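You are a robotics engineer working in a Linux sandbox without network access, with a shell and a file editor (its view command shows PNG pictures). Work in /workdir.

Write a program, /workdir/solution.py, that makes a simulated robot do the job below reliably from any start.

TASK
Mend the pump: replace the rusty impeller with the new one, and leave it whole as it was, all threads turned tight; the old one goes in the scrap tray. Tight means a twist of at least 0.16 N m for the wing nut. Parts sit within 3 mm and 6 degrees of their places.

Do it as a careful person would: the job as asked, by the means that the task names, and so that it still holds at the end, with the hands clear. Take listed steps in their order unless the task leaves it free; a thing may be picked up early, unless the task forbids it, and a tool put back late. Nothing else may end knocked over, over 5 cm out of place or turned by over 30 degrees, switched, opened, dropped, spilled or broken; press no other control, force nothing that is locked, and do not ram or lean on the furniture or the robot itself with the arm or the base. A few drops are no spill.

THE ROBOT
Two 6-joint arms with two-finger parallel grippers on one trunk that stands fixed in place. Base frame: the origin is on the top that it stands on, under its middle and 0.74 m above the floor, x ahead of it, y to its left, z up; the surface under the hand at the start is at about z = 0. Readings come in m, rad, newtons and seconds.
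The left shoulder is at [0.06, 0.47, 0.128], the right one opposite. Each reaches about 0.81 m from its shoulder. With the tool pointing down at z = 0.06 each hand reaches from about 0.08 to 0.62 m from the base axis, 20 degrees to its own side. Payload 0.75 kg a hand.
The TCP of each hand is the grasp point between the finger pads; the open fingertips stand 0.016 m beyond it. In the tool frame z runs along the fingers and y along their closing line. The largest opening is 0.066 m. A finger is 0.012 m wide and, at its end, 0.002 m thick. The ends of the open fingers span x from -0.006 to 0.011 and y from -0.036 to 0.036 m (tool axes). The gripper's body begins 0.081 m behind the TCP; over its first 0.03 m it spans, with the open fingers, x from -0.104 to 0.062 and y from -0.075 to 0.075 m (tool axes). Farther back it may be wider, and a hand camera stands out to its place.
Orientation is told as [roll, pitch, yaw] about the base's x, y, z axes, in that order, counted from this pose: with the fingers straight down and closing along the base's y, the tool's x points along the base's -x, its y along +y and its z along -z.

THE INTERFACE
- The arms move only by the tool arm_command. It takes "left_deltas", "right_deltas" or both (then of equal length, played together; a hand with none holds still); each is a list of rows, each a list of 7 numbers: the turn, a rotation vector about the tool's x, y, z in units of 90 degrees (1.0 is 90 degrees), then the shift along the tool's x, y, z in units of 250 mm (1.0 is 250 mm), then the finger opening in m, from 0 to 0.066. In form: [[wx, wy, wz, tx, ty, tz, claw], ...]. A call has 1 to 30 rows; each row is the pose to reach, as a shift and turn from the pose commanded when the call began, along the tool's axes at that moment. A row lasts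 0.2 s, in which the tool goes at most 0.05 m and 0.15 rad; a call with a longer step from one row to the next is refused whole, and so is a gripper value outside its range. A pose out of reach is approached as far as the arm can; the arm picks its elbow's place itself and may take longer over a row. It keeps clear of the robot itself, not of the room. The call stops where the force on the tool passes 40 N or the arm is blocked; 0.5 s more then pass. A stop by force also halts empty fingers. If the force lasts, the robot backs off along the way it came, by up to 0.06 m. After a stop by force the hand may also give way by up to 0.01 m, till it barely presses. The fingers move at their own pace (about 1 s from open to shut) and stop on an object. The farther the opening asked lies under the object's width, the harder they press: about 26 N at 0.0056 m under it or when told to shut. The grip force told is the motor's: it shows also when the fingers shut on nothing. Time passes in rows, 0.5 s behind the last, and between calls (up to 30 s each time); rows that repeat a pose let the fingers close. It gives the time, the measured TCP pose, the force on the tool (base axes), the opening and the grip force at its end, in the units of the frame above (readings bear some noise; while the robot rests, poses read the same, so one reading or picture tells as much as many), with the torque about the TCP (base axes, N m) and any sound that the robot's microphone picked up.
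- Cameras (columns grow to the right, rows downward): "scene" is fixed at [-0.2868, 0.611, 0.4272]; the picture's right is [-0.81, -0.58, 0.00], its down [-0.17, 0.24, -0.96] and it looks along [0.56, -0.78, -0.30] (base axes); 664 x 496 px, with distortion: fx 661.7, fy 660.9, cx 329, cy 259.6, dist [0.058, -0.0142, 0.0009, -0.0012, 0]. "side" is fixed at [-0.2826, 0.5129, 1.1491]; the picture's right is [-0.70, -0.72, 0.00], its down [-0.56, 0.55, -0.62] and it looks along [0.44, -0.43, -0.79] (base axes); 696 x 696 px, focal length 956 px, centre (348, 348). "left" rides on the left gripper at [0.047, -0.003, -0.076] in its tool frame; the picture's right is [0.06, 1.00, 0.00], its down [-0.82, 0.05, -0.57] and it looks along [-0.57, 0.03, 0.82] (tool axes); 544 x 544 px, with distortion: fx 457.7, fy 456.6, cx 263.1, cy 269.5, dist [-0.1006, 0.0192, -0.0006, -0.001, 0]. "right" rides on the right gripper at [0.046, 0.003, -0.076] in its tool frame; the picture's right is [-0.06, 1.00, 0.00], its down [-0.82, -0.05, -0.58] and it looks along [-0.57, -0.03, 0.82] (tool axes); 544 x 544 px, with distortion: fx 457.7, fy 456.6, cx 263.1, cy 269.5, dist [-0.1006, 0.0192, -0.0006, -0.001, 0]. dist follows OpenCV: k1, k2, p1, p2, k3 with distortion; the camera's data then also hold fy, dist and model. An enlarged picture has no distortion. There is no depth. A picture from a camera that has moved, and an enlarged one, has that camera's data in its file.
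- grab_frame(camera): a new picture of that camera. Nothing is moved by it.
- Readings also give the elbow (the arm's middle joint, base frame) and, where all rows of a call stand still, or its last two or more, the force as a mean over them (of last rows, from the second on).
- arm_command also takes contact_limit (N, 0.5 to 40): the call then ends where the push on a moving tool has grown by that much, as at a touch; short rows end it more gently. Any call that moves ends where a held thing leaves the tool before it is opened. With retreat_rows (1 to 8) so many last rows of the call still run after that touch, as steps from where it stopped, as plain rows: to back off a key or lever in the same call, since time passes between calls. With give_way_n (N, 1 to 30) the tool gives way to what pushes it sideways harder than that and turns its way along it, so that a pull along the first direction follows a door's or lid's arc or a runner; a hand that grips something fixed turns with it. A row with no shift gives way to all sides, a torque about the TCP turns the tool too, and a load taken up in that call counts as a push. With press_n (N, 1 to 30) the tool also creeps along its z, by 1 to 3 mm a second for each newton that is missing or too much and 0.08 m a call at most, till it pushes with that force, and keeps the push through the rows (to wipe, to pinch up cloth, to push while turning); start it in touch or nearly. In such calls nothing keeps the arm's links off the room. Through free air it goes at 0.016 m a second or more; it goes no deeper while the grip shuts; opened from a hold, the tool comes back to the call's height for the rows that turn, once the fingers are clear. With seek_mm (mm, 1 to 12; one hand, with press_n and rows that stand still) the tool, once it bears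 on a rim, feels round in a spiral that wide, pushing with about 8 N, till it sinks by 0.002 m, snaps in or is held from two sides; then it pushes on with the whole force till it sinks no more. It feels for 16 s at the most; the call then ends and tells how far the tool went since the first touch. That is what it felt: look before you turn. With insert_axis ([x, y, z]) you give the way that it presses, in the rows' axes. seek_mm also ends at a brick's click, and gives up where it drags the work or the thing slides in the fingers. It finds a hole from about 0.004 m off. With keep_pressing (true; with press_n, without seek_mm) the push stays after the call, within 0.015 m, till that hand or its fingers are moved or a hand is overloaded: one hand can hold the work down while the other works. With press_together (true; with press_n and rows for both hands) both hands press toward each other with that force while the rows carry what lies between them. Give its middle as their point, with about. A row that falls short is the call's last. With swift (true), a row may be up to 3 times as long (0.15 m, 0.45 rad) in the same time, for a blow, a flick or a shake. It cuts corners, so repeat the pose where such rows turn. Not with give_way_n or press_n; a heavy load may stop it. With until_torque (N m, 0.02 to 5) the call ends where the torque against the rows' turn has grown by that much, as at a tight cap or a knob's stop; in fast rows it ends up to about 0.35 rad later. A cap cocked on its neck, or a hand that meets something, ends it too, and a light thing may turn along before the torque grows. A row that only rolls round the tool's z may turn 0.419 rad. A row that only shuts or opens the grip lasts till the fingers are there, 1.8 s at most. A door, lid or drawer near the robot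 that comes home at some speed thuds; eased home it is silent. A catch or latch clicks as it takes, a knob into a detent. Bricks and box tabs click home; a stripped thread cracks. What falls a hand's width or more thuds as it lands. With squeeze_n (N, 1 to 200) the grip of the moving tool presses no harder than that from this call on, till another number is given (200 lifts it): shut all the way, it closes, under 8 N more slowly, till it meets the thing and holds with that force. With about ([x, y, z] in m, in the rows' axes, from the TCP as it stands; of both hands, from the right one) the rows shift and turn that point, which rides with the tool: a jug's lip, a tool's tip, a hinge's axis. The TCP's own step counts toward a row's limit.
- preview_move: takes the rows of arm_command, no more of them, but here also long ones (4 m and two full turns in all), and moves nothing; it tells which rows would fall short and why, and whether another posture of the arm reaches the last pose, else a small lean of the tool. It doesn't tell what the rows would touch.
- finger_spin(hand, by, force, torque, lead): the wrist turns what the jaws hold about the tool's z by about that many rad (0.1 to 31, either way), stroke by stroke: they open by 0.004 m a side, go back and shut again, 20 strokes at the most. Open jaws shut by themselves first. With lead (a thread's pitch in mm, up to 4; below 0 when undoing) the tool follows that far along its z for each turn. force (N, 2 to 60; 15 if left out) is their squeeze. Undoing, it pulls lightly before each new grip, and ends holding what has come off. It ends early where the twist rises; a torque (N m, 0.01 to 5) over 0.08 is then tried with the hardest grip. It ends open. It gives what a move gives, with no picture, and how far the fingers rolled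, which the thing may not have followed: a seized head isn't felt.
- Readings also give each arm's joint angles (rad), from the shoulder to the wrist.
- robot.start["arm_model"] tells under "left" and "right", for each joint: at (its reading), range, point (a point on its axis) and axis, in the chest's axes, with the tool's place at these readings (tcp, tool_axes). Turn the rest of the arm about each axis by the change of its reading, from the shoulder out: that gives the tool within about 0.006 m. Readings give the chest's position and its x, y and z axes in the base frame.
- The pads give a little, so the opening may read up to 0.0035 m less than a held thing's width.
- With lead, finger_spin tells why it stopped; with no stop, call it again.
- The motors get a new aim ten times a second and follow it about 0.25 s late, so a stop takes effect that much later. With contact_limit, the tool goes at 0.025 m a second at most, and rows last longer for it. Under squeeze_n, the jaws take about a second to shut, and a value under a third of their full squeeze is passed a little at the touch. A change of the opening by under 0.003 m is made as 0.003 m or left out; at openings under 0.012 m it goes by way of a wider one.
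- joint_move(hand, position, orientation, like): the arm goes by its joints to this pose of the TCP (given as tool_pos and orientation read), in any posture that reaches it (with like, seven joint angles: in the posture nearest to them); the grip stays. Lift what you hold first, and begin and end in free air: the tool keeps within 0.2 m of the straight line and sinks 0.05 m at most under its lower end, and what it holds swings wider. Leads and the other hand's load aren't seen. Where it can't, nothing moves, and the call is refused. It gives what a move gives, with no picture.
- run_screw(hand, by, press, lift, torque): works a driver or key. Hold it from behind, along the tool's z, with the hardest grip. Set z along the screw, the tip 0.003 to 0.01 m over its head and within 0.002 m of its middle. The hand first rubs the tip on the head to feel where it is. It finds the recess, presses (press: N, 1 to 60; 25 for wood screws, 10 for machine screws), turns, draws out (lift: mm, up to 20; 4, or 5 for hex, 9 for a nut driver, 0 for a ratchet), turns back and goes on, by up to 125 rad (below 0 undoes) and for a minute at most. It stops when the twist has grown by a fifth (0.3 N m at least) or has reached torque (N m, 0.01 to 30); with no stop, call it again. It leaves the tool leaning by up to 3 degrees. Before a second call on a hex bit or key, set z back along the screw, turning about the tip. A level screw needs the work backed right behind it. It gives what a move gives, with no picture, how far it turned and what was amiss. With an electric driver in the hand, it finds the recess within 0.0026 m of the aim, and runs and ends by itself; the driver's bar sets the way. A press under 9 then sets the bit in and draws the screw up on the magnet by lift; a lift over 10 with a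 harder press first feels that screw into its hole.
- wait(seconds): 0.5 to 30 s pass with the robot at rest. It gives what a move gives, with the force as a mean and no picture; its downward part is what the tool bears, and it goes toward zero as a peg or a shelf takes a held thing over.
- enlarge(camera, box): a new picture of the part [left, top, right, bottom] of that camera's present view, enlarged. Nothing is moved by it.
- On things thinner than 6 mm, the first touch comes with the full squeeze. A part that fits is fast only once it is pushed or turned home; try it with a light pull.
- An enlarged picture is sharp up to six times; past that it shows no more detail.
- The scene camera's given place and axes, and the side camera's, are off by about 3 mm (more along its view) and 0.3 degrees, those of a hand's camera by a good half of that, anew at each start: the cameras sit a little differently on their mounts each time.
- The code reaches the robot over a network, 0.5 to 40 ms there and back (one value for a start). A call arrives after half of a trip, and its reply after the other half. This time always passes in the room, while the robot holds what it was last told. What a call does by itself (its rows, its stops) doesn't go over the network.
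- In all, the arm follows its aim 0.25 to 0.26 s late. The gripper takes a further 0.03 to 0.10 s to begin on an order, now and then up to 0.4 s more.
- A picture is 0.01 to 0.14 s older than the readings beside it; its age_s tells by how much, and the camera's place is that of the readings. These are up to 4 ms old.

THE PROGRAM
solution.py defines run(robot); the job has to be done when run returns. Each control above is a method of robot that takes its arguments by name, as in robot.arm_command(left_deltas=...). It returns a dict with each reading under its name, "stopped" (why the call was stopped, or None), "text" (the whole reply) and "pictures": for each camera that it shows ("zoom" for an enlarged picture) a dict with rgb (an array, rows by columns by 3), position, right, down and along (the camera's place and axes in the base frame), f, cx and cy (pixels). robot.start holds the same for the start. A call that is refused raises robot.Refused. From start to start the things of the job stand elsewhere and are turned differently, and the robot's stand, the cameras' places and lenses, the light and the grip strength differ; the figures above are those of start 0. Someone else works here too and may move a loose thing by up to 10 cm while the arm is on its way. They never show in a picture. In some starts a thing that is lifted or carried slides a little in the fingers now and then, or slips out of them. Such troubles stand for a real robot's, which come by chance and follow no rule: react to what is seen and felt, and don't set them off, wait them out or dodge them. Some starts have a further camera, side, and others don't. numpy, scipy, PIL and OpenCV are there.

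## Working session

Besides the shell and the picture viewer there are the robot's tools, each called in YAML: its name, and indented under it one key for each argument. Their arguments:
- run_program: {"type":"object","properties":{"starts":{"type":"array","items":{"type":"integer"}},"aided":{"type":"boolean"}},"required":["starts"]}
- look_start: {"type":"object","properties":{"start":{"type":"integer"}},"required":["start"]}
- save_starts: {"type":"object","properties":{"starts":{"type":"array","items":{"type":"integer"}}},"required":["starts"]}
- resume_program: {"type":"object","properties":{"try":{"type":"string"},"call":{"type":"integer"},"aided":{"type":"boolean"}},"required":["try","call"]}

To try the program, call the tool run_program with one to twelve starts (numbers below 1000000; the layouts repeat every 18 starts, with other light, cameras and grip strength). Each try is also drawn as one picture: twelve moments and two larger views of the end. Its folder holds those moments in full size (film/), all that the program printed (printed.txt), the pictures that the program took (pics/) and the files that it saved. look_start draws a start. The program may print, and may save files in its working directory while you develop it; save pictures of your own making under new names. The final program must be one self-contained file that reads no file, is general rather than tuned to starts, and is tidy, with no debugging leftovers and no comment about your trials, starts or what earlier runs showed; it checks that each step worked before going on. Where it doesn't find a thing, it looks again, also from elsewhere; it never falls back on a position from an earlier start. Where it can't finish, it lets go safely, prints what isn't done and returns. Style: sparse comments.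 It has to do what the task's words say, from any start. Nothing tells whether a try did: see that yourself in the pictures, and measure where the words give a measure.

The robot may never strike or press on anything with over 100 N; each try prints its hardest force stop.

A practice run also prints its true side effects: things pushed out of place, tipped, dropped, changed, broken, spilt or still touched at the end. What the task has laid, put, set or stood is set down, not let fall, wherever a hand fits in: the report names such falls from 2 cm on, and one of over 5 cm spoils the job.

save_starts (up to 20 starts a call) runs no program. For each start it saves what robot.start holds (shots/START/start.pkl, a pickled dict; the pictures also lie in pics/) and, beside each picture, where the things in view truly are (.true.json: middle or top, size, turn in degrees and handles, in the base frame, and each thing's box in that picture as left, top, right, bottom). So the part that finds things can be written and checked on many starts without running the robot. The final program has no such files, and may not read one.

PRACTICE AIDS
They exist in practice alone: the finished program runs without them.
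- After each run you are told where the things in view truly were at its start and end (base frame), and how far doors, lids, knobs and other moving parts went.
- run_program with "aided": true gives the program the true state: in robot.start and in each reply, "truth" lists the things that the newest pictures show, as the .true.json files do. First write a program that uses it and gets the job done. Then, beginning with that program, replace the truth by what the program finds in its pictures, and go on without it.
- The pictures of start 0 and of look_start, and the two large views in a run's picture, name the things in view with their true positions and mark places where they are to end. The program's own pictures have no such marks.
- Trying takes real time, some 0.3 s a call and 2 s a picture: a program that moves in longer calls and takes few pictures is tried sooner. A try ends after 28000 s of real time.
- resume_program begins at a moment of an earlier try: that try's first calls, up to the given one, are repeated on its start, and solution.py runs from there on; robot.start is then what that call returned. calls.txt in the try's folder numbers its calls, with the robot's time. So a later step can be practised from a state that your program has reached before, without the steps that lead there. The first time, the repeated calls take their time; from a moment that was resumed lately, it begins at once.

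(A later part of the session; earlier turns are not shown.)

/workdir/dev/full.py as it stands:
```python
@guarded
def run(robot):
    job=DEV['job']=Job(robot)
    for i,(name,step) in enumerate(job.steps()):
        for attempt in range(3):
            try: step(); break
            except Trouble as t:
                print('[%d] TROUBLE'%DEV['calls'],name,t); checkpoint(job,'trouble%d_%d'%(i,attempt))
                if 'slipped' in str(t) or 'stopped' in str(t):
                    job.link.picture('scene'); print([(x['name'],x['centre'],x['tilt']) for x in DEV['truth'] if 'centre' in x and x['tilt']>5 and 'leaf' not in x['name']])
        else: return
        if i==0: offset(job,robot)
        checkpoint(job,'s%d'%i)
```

View /workdir/v/a.png

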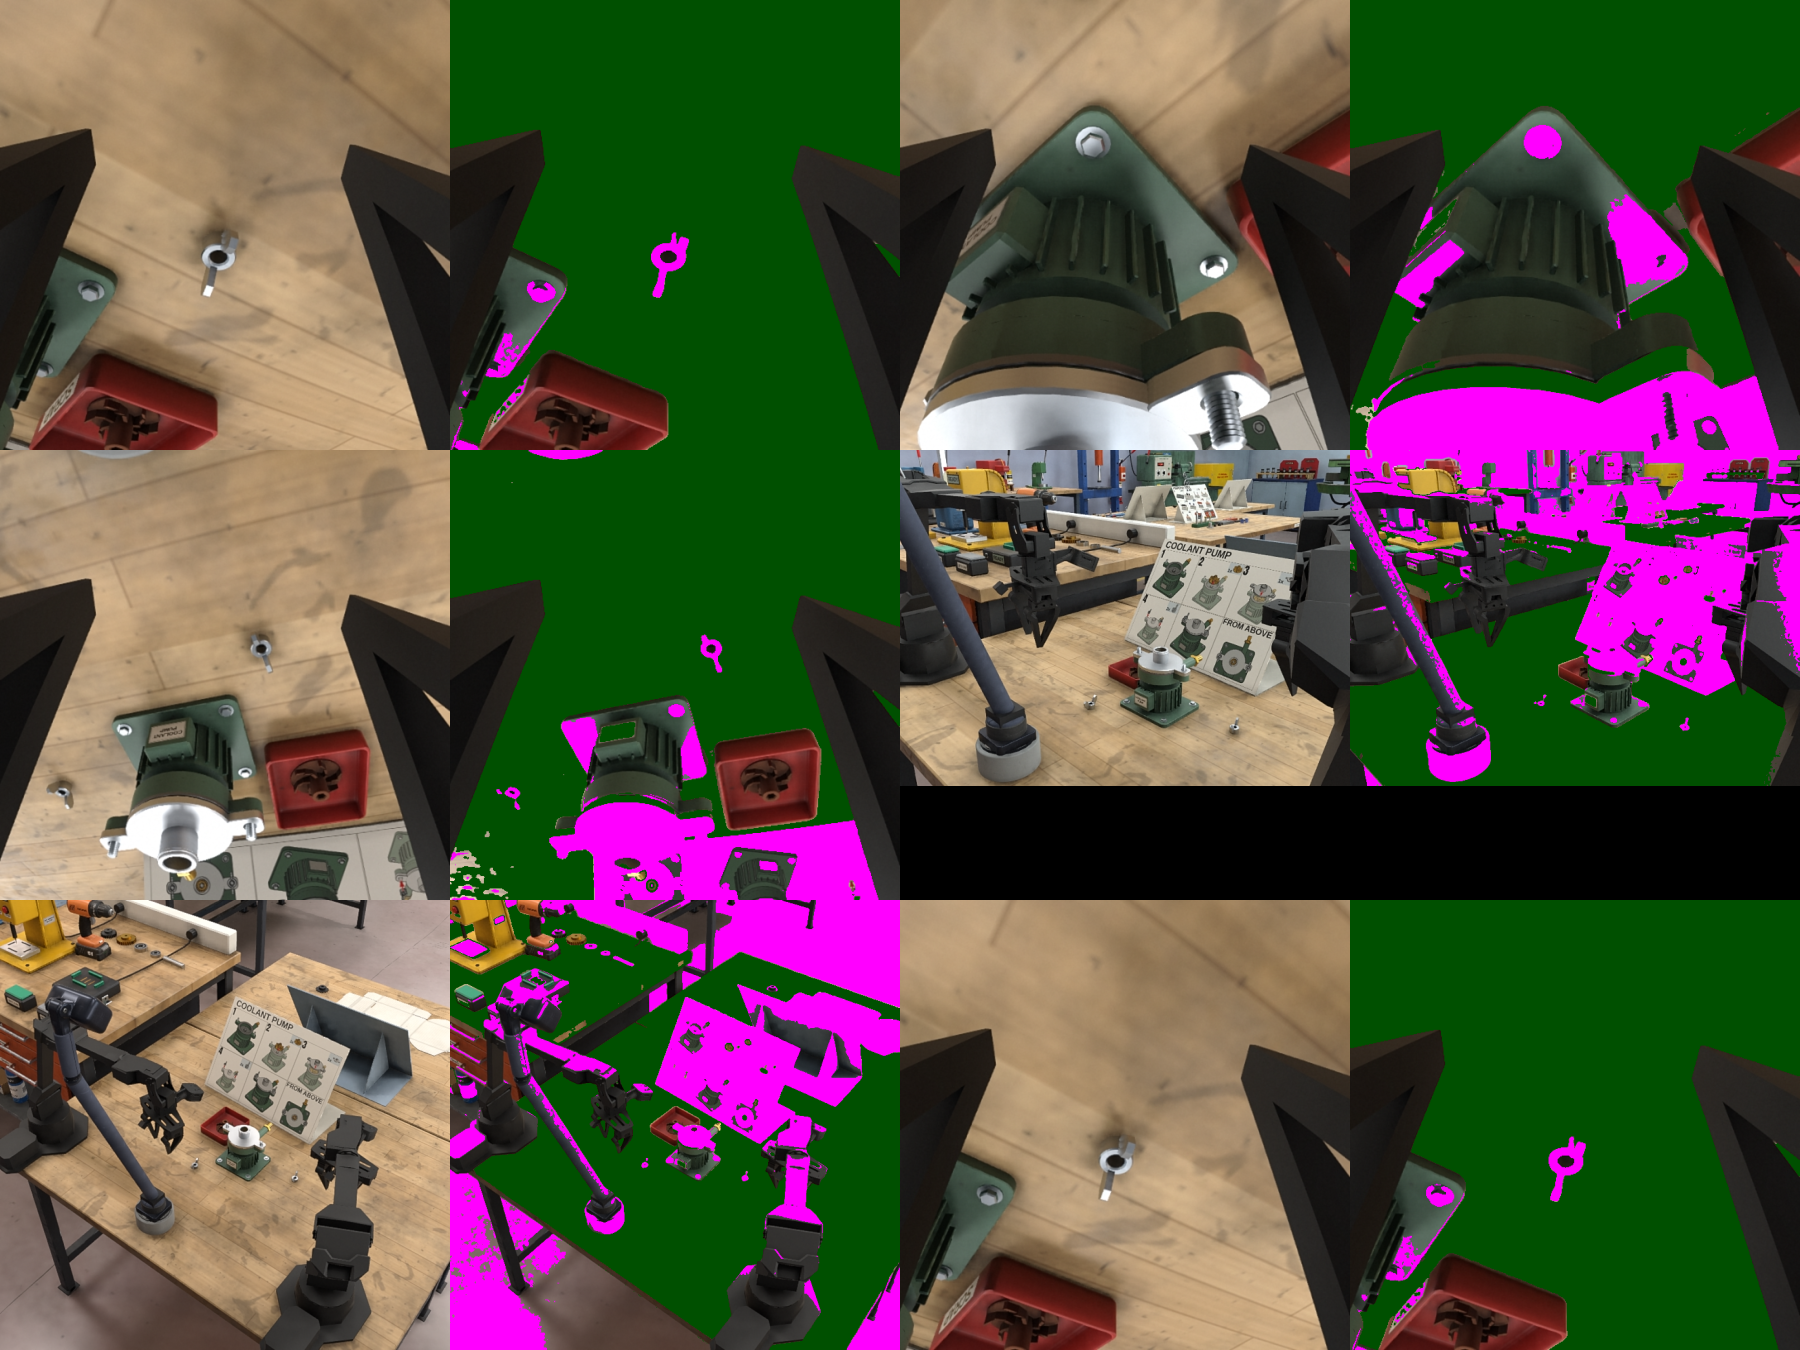

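```bash
cd /workdir; wc -l src/*.py dev/h.py dev/full.py; cat src/a_head.py src/b_mesh.py src/c_parts.py
```

```text
   81 src/a_head.py
   60 src/b_mesh.py
   74 src/c_parts.py
  204 src/d_vision.py
  228 src/e_arm.py
  193 src/f_bench.py
  160 src/g_hand.py
  291 src/h_job.py
   75 dev/h.py
   13 dev/full.py
 1379 total
"""Replace a pump's impeller.

Every part has a small mesh model whose edges are fitted to the pictures. The same fits calibrate
the arms, whose readings are some millimetres and degrees off, and show how a part sits in the fingers.
"""
import cv2
import numpy as np
from scipy.spatial.transform import Rotation

MM = 1e-3
DEG = np.pi / 180
DOWN = np.diag([-1.0, 1.0, -1.0])


class Trouble(Exception):
    """A step went wrong."""


# ---------------------------------------------------------------- poses

def rot(vector):
    return cv2.Rodrigues(np.asarray(vector, float))[0]


def rotvec(R):
    return Rotation.from_matrix(R[:3, :3]).as_rotvec()


def frame(p=(0, 0, 0), R=np.eye(3)):
    M = np.eye(4)
    M[:3, :3], M[:3, 3] = R, p
    return M


def upright(p, yaw=0.0):
    return frame(p, rot([0, 0, yaw]))


def pointing_down(p, yaw=0.0):
    return frame(p, rot([0, 0, yaw]) @ DOWN)


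def inv(M):
    return frame(-M[:3, :3].T @ M[:3, 3], M[:3, :3].T)


def carry(M, points):
    return np.asarray(points) @ M[:3, :3].T + M[:3, 3]


def nudge(M, d):
    """M shifted by d[:3] and turned by d[3:] about its own origin, in the parent's axes."""
    return frame(M[:3, 3] + d[:3], rot(d[3:]) @ M[:3, :3])


def lift(M, height):
    return nudge(M, np.array([0, 0, height, 0, 0, 0]))


def gap(A, B):
    """The nudge that takes B to A."""
    return np.r_[A[:3, 3] - B[:3, 3], rotvec(A[:3, :3] @ B[:3, :3].T)]


def heading(M):
    """Turn about the vertical, of an upright part or of a hand that points down."""
    return np.arctan2(-M[0, 1], M[1, 1])


def lean(M):
    return np.arccos(np.clip(M[2, 2], -1, 1))


def wrap(angle, period=2 * np.pi):
    return (angle + period / 2) % period - period / 2


def unit(v):
    return v / np.maximum(np.linalg.norm(v, axis=-1, keepdims=True), 1e-12)


# ---------------------------------------------------------------- part models (mm)

def lathe(profile, at=(0, 0), n=32, phase=0.0):
    a = np.arange(n) * 2 * np.pi / n + phase
    return np.array([np.c_[at[0] + r * np.cos(a), at[1] + r * np.sin(a), np.full(n, z)] for r, z in profile])


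def prism(*layers):
    """Stack of (outline, height), closed at both ends."""
    rings = [np.c_[outline, np.full(len(outline), z)] for outline, z in layers]
    return np.array([rings[0] * 0 + rings[0].mean(0)] + rings + [rings[-1] * 0 + rings[-1].mean(0)])


def rounded(half_x, half_y, radius, at=(0, 0)):
    a = np.linspace(0, np.pi / 2, 6)
    corner = np.c_[half_x - radius + radius * np.cos(a), half_y - radius + radius * np.sin(a)]
    half = np.vstack([corner, corner[::-1] * [-1, 1]])
    return np.vstack([half, -half]) + at


def turned(solid, angle):
    return solid @ rot([0, 0, angle]).T


class Model:
    """Triangles of some lofted solids, and points along all their edges."""

    def __init__(self, solids, step, period=2 * np.pi, creases=True):
        self.period = period
        faces, edges, normals, base = [], [], [], 0
        for solid in solids:
            m, n = solid.shape[:2]
            k = base + np.arange(m * n).reshape(m, n)
            k1 = np.roll(k, -1, 1)
            beside = np.roll(solid, -1, 1)
            area = np.cross(beside[1:] - solid[:-1], solid[1:] - beside[:-1])
            outward = unit(area) * np.sign(np.sum(area * (solid[:-1] + beside[1:] - 2 * solid.mean((0, 1)))))
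            faces += [np.stack([k[:-1], k1[:-1], k1[1:]], -1), np.stack([k[:-1], k1[1:], k[1:]], -1)]
            edges += [np.stack([k[1:-1], k1[1:-1]], -1), np.stack([k[:-1], k[1:]], -1)]
            normals += [np.stack([outward[:-1], outward[1:]], 2), np.stack([np.roll(outward, 1, 1), outward], 2)]
            base += m * n
        self.vertices = np.vstack([s.reshape(-1, 3) for s in solids]) * MM
        corners = self.vertices[np.vstack([f.reshape(-1, 3) for f in faces])]
        area = np.cross(corners[:, 1] - corners[:, 0], corners[:, 2] - corners[:, 0])
        self.triangles = corners[np.linalg.norm(area, axis=1) > 1e-10]
        edges = np.vstack([e.reshape(-1, 2) for e in edges])
        normals = np.vstack([x.reshape(-1, 2, 3) for x in normals])
        bend = np.sum(normals[:, 0] * normals[:, 1], 1)
        span = self.vertices[edges[:, 1]] - self.vertices[edges[:, 0]]
        length = np.linalg.norm(span, axis=1) * (bend < 0.9999)
        count = np.diff(np.floor(np.r_[0, np.cumsum(length)] / (step * MM))).astype(int)
        which = np.repeat(np.arange(len(edges)), count)
        self.ends = edges[which]
        self.along = np.concatenate([(np.arange(c) + 0.5) / c for c in count if c])
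        self.points = self.vertices[self.ends[:, 0]] + self.along[:, None] * span[which]
        self.tangents = unit(span[which])
        self.normals = normals[which]
        self.sharp = (bend[which] < np.cos(32 * DEG)) & creases


def eared(radius, half, reach, corner):
    a = np.linspace(-1, 1, 21) * np.arccos(half / radius)
    side = np.vstack([radius * np.c_[np.cos(a), np.sin(a)], rounded(half, reach, corner)[:12]])
    return np.vstack([side, -side])


def pump_solids():
    """Origin on the table under the shaft, x along the outlet, y through the studs."""
    plate, box = rounded(56, 62, 10), rounded(10, 20, 2, (-45.5, 0))
    outlet = [lathe([(0, 36), (9.5, 36), (9.5, 76)], (-22, 84), 24),
              lathe([(0, 75), (11.8, 75), (11.8, 80.5), (0, 80.5)], (-22, 84), 6),
              lathe([(6.3, 79.5), (6.3, 99), (0, 99)], (-22, 84), 24)]
    solids = [prism((plate, 0), (plate, 6)), prism((box, 19), (box, 49)),
              lathe([(0, 5), (40, 5), (40, 58), (25, 58), (25, 70)]),
              lathe([(0, 70), (43.9, 70), (43.9, 94), (30.8, 94), (30.8, 79), (0, 79)], n=48)] + [s[..., [2, 0, 1]] for s in outlet]
    for side in (1, -1):
        lug = np.vstack([rounded(11, 69, 10.7)[:12], [(-11, 38), (11, 38)]]) * side
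        solids += [prism((lug, 83), (lug, 93.8)), lathe([(4, 93), (4, 112.3), (3, 113.3), (0, 113.3)], (0, side * 58), 16)]
        solids += [lathe([(7, 5), (7, 7.5), (0, 7.5)], (x, side * 50), 20) for x in (44, -44)]
    return solids


def cover_solids():
    """Origin in the middle of the underside, ears along y."""
    plate, top = eared(44, 11.2, 69.2, 7.6), eared(43, 10.2, 68.2, 6.6)
    neck = [(14.9, 8), (14.9, 29), (16, 30.1), (16, 30.9), (14.9, 32), (14.9, 33.3), (14.4, 33.8), (10.8, 33.8), (10.8, 8)]
    holes = [lathe([(4.5, 9.9), (4.5, 10.1), (0, 10.1)], (0, y), 20) for y in (58, -58)]
    return [prism((plate, 3), (plate, 9), (top, 10)), lathe(neck)] + holes


def nut_solids():
    """Origin in the middle of the underside, wings along x."""
    outline = np.array([(7, 2.6), (13.25, 5.3), (19.4, 13.8), (19.4, 19.1), (16.1, 22.3), (10.9, 20.1), (6.5, 11.8)])
    wing = prism((outline, -1.75), (outline, 1.75))[..., [0, 2, 1]]
    hub = lathe([(4.1, 0), (8.3, 0), (8.3, 10.8), (7.9, 11.2), (4.1, 11.2), (4.1, 0)], n=24)
    return [hub, wing, turned(wing, np.pi)]


def impeller_solids():
    """Origin in the middle of the underside; a corner of the hexagonal bore lies on x."""
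    sides = [(8.5, -38.5, -17.8), (15.1, -17.8, -5.9), (21.6, 0.7, 9.1), (27.7, 17.4, 23.7)]
    vane = np.array([[(r * np.cos(a * DEG), r * np.sin(a * DEG), z) for a, z in ((a0, 2.7), (a0, 12), (a1, 12), (a1, 2.7))]
                     for r, a0, a1 in sides])
    vane = np.concatenate([vane, vane[-1:] * 0 + vane[-1].mean(0)])
    hexagon = np.cos(30 * DEG) / np.cos((np.arange(24) % 4 * 15 - 30) * DEG)
    bore = lathe([(6.1, 28), (5.2, 27.1), (5.2, 5)], n=24) * np.c_[hexagon, hexagon, np.ones(24)]
    hub = np.concatenate([lathe([(9, 2.5), (9, 27.4), (8.4, 28)], n=24), bore])
    return [lathe([(0, 0), (27.8, 0), (27.8, 3), (0, 3)]), hub] + [turned(vane, k * 60 * DEG) for k in range(6)]


def tray_solids():
    rings = [np.c_[rounded(60 - inset, 50 - inset, 8.3 - inset), np.full(24, z)] for inset, z in ((0, 0), (0, 27), (3, 27), (3, 4))]
    return [np.array(rings + [rings[-1] * [0, 0, 1]])]


def finger_model(opening):
    """Both fingers, in the tool's axes."""
    layers = [(-1.4, 8.6, 0.23, 2.0, 16), (-16.9, 16.8, 4.44, 22.8, -28), (-28, 27.9, 6, 27.4, -45)]
    finger = prism(*[(np.array([(a, i), (b, i), (b, o), (a, o)]) + [0, opening / MM / 2], z) for a, b, i, o, z in layers])
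    return Model([finger, finger * [1, -1, 1]], 1.0, creases=False)


STUD = 58 * MM
MIDDLE = 100 * MM
CLOSED_PUMP = Model([s - [0, 0, 100] for s in pump_solids() + [s + [0, 0, 92] for s in cover_solids()[:2]]
                     + [s + [0, y, 102] for s in nut_solids() for y in (58, -58)]], 2.0)
COVERED_PUMP = Model([s - [0, 0, 100] for s in pump_solids() + [s + [0, 0, 92] for s in cover_solids()]], 2.0)
OPEN_PUMP = Model([s - [0, 0, 100] for s in pump_solids()], 2.0)
COVER = Model(cover_solids(), 1.5, np.pi)
IMPELLER = Model(impeller_solids(), 1.0, 60 * DEG)
TRAY = Model(tray_solids(), 3.0, np.pi)
NUT = Model(nut_solids(), 0.6, np.pi)
```

```bash
cd /workdir; cat src/d_vision.py
```

```text
# ---------------------------------------------------------------- pictures

WOOD = np.array([0.15, -0.22, 5.0])
TABLE = np.stack(np.meshgrid(np.arange(0, 0.6, 0.006), np.arange(-0.5, 0.5, 0.006), [0.0]), -1).reshape(-1, 3)


class View:
    """A picture, the camera's pose, and what is known to stand in the way."""

    def __init__(self, picture, pose=None):
        self.rgb = np.ascontiguousarray(picture["rgb"], np.uint8)
        axes = np.array([picture["right"], picture["down"], picture["along"]]).T
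        self.pose = frame(picture["position"], Rotation.from_matrix(axes).as_matrix()) if pose is None else pose
        self.focal = np.array([picture["f"], picture.get("fy", picture["f"])])
        self.centre = np.array([picture["cx"], picture["cy"]])
        self.dist = np.array(picture.get("dist", np.zeros(5)), float)
        self.size = np.array(self.rgb.shape[1::-1])
        self.blockers = []
        self.lab = cv2.cvtColor(cv2.GaussianBlur(self.rgb.astype(np.float32) / 255, (0, 0), 0.8), cv2.COLOR_RGB2Lab)
        tones = np.dstack([20 * np.sqrt(self.lab[..., 0] + 4), 2 * cv2.GaussianBlur(self.lab[..., 1:], (0, 0), 0.8)])
        gx, gy = (cv2.Sobel(tones, cv2.CV_32F, *d, scale=1 / 8) for d in ((1, 0), (0, 1)))
        self.tensor = np.dstack([(gx * gx).sum(2), (gx * gy).sum(2), (gy * gy).sum(2)])
        self.maps, self.masks = {}, None

    def project(self, points):
        X = (points - self.pose[:3, 3]) @ self.pose[:3, :3]
        depth = np.maximum(X[..., 2], 1e-3)
        x, y = np.clip(X[..., 0] / depth, -1.2, 1.2), np.clip(X[..., 1] / depth, -1.2, 1.2)
        k1, k2, p1, p2, k3 = self.dist
        r2 = x * x + y * y
        s = 1 + r2 * (k1 + r2 * (k2 + r2 * k3))
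        return np.stack([x * s + 2 * p1 * x * y + p2 * (r2 + 2 * x * x),
                         y * s + 2 * p2 * x * y + p1 * (r2 + 2 * y * y)], -1) * self.focal + self.centre

    def inside(self, uv, margin=3):
        return np.all((uv > margin) & (uv < self.size - 1 - margin), -1)

    def scale(self, point):
        """Pixels per metre at this point."""
        return self.focal[0] / max((point - self.pose[:3, 3]) @ self.pose[:3, 2], 0.02)

    def colour(self, name):
        """Mask of one kind of surface, judged against the wood of the table."""
        if self.masks is None:
            r, g, b = np.log(cv2.GaussianBlur(self.rgb.astype(np.float32), (0, 0), 1) + 8).transpose(2, 0, 1)
            tint = np.dstack([r - g, b - g, g])
            wood = tint[(np.abs(tint - WOOD) < (0.15, 0.14, 0.8)).all(2)]
            u, w, light = (tint - (np.median(wood, 0) if len(wood) > 5000 else WOOD)).transpose(2, 0, 1)
            self.masks = {"green": (u < -0.2) & (u + w < -0.12), "red": (u > 0.42) & (w > 0), "brass": (w < -0.22) & (u > -0.05),
                          "rust": (np.abs(u - 0.24) < 0.14) & (u + w > 0.13) & (light < -0.2),
                          "grey": (w - u > 0.2) & (np.abs(u + w) < 0.18) & (light > -0.75),
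                          "wood": (np.abs(u - 0.01) < 0.09) & (np.abs(w + 0.02) < 0.13) & (light > -0.9)}
        return self.masks[name]

    def shows(self, name, points):
        uv = self.project(points.astype(np.float32))
        column, row = np.moveaxis(np.clip(uv + 0.5, 0, self.size - 1).astype(int), -1, 0)
        return self.colour(name)[row, column] & self.inside(uv, 0)

    def hidden(self, points, things, slack=0.7 * MM):
        eye = self.pose[:3, 3]
        rays = (points - eye).astype(np.float32)
        limit = 1 + slack / np.linalg.norm(rays, axis=1, keepdims=True)
        out = np.zeros(len(points), bool)
        for model, pose in things:
            corners = carry(pose, model.triangles) - eye
            sides = np.cross(np.roll(corners, 1, 1), np.roll(corners, 2, 1))
            volume = np.sum(sides[:, 0] * corners[:, 0], 1)
            keep = np.abs(volume) > 1e-13
            sides = (sides[keep] / volume[keep, None, None]).astype(np.float32)
            for i in range(0, len(rays), 128):
                a, b, c = (rays[i:i + 128] @ sides[:, j].T for j in range(3))
                out[i:i + 128] |= np.any((np.minimum(np.minimum(a, b), c) >= 0) & (a + b + c > limit[i:i + 128]), 1)
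        return out

    def outline(self, model, pose, whole=False):
        """Indices of the model's edge points that show, and a weight for each."""
        points = carry(pose, model.points)
        normals = model.normals @ pose[:3, :3].T
        facing = np.einsum("nkj,nj->nk", normals, self.pose[:3, 3] - points) > 0
        contour = facing[:, 0] != facing[:, 1]
        shown = contour | (model.sharp & facing[:, 0])
        if not whole:
            shown &= self.inside(self.project(points))
        index = np.flatnonzero(shown)
        raised = points[index] + 0.15 * MM * unit(normals[index].sum(1))
        index = index[~self.hidden(raised, [(model, pose)] + ([] if whole else self.blockers))]
        return index, np.where(contour[index], 1.0, 0.6)

    def edge_lines(self, model, pose, index):
        points = carry(pose, model.points[index])
        uv = self.project(points)
        along = unit(self.project(points + 0.2 * MM * model.tangents[index] @ pose[:3, :3].T) - uv)
        return points, uv, along[:, ::-1] * [1, -1]

    @staticmethod
    def edginess(tensor, nx, ny):
        across = np.maximum(tensor[..., 0] * nx * nx + 2 * tensor[..., 1] * nx * ny + tensor[..., 2] * ny * ny, 0)
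        return np.sqrt(across), (across / (tensor[..., 0] + tensor[..., 2] + 0.3)) ** 3

    def edge_maps(self, reach):
        """For each of twelve directions: how much more edge lies within reach pixels than is usual there."""
        if reach not in self.maps:
            maps = []
            for a in np.arange(12) * np.pi / 12:
                strength, aligned = self.edginess(self.tensor, np.float32(np.cos(a)), np.float32(np.sin(a)))
                near = cv2.dilate(aligned * strength / (strength + 5), np.ones((2 * reach - 1,) * 2, np.uint8))
                near = cv2.GaussianBlur(near, (0, 0), 0.6 * reach)
                maps.append(near - 0.5 * cv2.blur(near, (10 * reach + 1,) * 2))
            self.maps[reach] = np.array(maps)
        return self.maps[reach]

    def nearest_edges(self, uv, normal, reach):
        """Offset along each normal to the likeliest edge, and that edge's quality."""
        steps = np.arange(-np.ceil(reach) - 1, np.ceil(reach) + 1.1, 0.5)
        grid = (uv[:, None] + steps[:, None] * normal[:, None]).astype(np.float32)
        tensor = cv2.remap(self.tensor, grid[..., 0], grid[..., 1], cv2.INTER_LINEAR)
        strength, aligned = self.edginess(tensor, normal[:, :1], normal[:, 1:])
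        before, at, after = strength[:, :-2], strength[:, 1:-1], strength[:, 2:]
        quality = aligned[:, 1:-1] * at / (at + 4) * (at >= before) * (at > after)
        offset = steps[1:-1] + 0.25 * (after - before) / np.maximum(2 * at - before - after, 1e-6)
        best = np.argmax(quality * np.exp(-(steps[1:-1] / reach) ** 2), 1)
        rows = np.arange(len(uv))
        quality = quality[rows, best]
        return np.where(quality > 0, offset[rows, best], 0), quality


class Fit:
    """A model's pose, refined on a picture's edges. The prior is a pose and a spread for each of its six nudges."""

    def __init__(self, view, model, pose, prior, spread, reaches=(6, 4, 3, 2, 1.5, 1.5)):
        self.pose, self.score, self.share, self.information = pose, 0.0, 0.0, np.zeros((6, 6))
        stiffness = np.diag(1 / np.asarray(spread, float) ** 2)
        for i, reach in enumerate(reaches):
            if i % 3 == 0:
                index, weight = view.outline(model, self.pose)
                if len(index) < 20:
                    return
            points, uv, normal = view.edge_lines(model, self.pose, index)
            offset, quality = view.nearest_edges(uv, normal, reach)
            pull = np.stack([np.sum((view.project(points + 1e-5 * e) - uv) * normal, 1) for e in np.eye(3)], 1) / 1e-5
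            J = np.c_[pull, np.cross(points - self.pose[:3, 3], pull)]
            back = gap(prior, self.pose)
            step = np.zeros(6)
            for _ in range(4):
                w = weight * quality / (1 + ((offset - J @ step) / (0.5 * reach)) ** 2) ** 2 / 4
                self.information = J.T @ (J * w[:, None])
                step = np.linalg.solve(self.information + stiffness, J.T @ (w * offset) + stiffness @ back)
            self.pose = nudge(self.pose, step)
        miss = offset - J @ step
        self.score = np.sum(weight * quality * np.exp(-(miss / 1.2) ** 2)) / weight.sum()
        self.share = len(index) / max(len(view.outline(model, self.pose, whole=True)[0]), 1)
        self.count = len(index)


def locate(view, model, prior, reach, spread, turn=0.0, tries=5):
    """Best fit within reach (x, y, z) and turn of the prior pose."""
    scale = view.scale(prior[:3, 3])
    pixels = int(np.clip(round(scale * max(reach) / 9), 2, 6))
    step = 1.6 * pixels / scale
    axes = [np.linspace(-r, r, 2 * int(round(r / (step * s))) + 1) if r > step * s / 2 else [0.0]
            for r, s in zip(reach, (1, 1, 2))]
    shifts = np.stack(np.meshgrid(*axes), -1).reshape(-1, 3)
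    radius = np.percentile(np.linalg.norm(model.points[:, :2], axis=1), 80)
    turn = min(turn, model.period / 2)
    count = int(round(turn * radius / step))
    maps = view.edge_maps(pixels)
    found = []
    for angle in np.arange(-count, count + 1) * turn / (count + 0.5):
        pose = frame(prior[:3, 3], prior[:3, :3] @ rot([0, 0, angle]))
        index, weight = view.outline(model, pose)
        if len(index) < 20:
            continue
        index, weight = index[::len(index) // 200 + 1], weight[::len(index) // 200 + 1]
        points, _, normal = view.edge_lines(model, pose, index)
        bins = np.round(np.arctan2(normal[:, 1], normal[:, 0]) * 12 / np.pi).astype(int) % 12
        uv = np.clip(np.round(view.project((points + shifts[:, None]).astype(np.float32))), 0, view.size - 1).astype(int)
        score = maps[bins, uv[..., 1], uv[..., 0]] @ weight / weight.sum()
        found += [(score[i], frame(pose[:3, 3] + shifts[i], pose[:3, :3])) for i in np.argsort(-score)[:20]]
    starts = [prior]
    for _, pose in sorted(found, key=lambda f: -f[0]):
        if len(starts) <= tries and all(np.linalg.norm(gap(pose, s) * [1, 1, 0.5, 0, 0, radius]) > 1.5 * step for s in starts):
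            starts.append(pose)
    fits = [Fit(view, model, s, prior, spread, (2 * pixels, 1.4 * pixels, pixels + 1, 3, 2, 1.5)) for s in starts]
    best = max(fits, key=lambda f: f.score)
    return Fit(view, model, best.pose, prior, spread, (3, 2, 1.5, 1.5))


def likely_places(views, colour, body, around, places=TABLE, count=3, wood=0.5):
    """Where on the table the points of body show this colour and the points around it do not: (score, place), best first."""
    score = np.zeros(len(places))
    for view in views:
        near = np.flatnonzero(view.inside(view.project(places + body.mean(0)), -60))
        for points, name, weight in ((body, colour, 1), (around, colour, -1), (body, "wood", -wood)):
            score[near] += weight * view.shows(name, places[near, None] + points).mean(1)
    found = []
    for _ in range(count):
        best = np.argmax(score)
        if score[best] > 0.12:
            found.append((score[best], places[best]))
        score[np.linalg.norm(places - places[best], axis=1) < 0.03 + np.abs(body[:, :2]).max()] = 0
    return found
```

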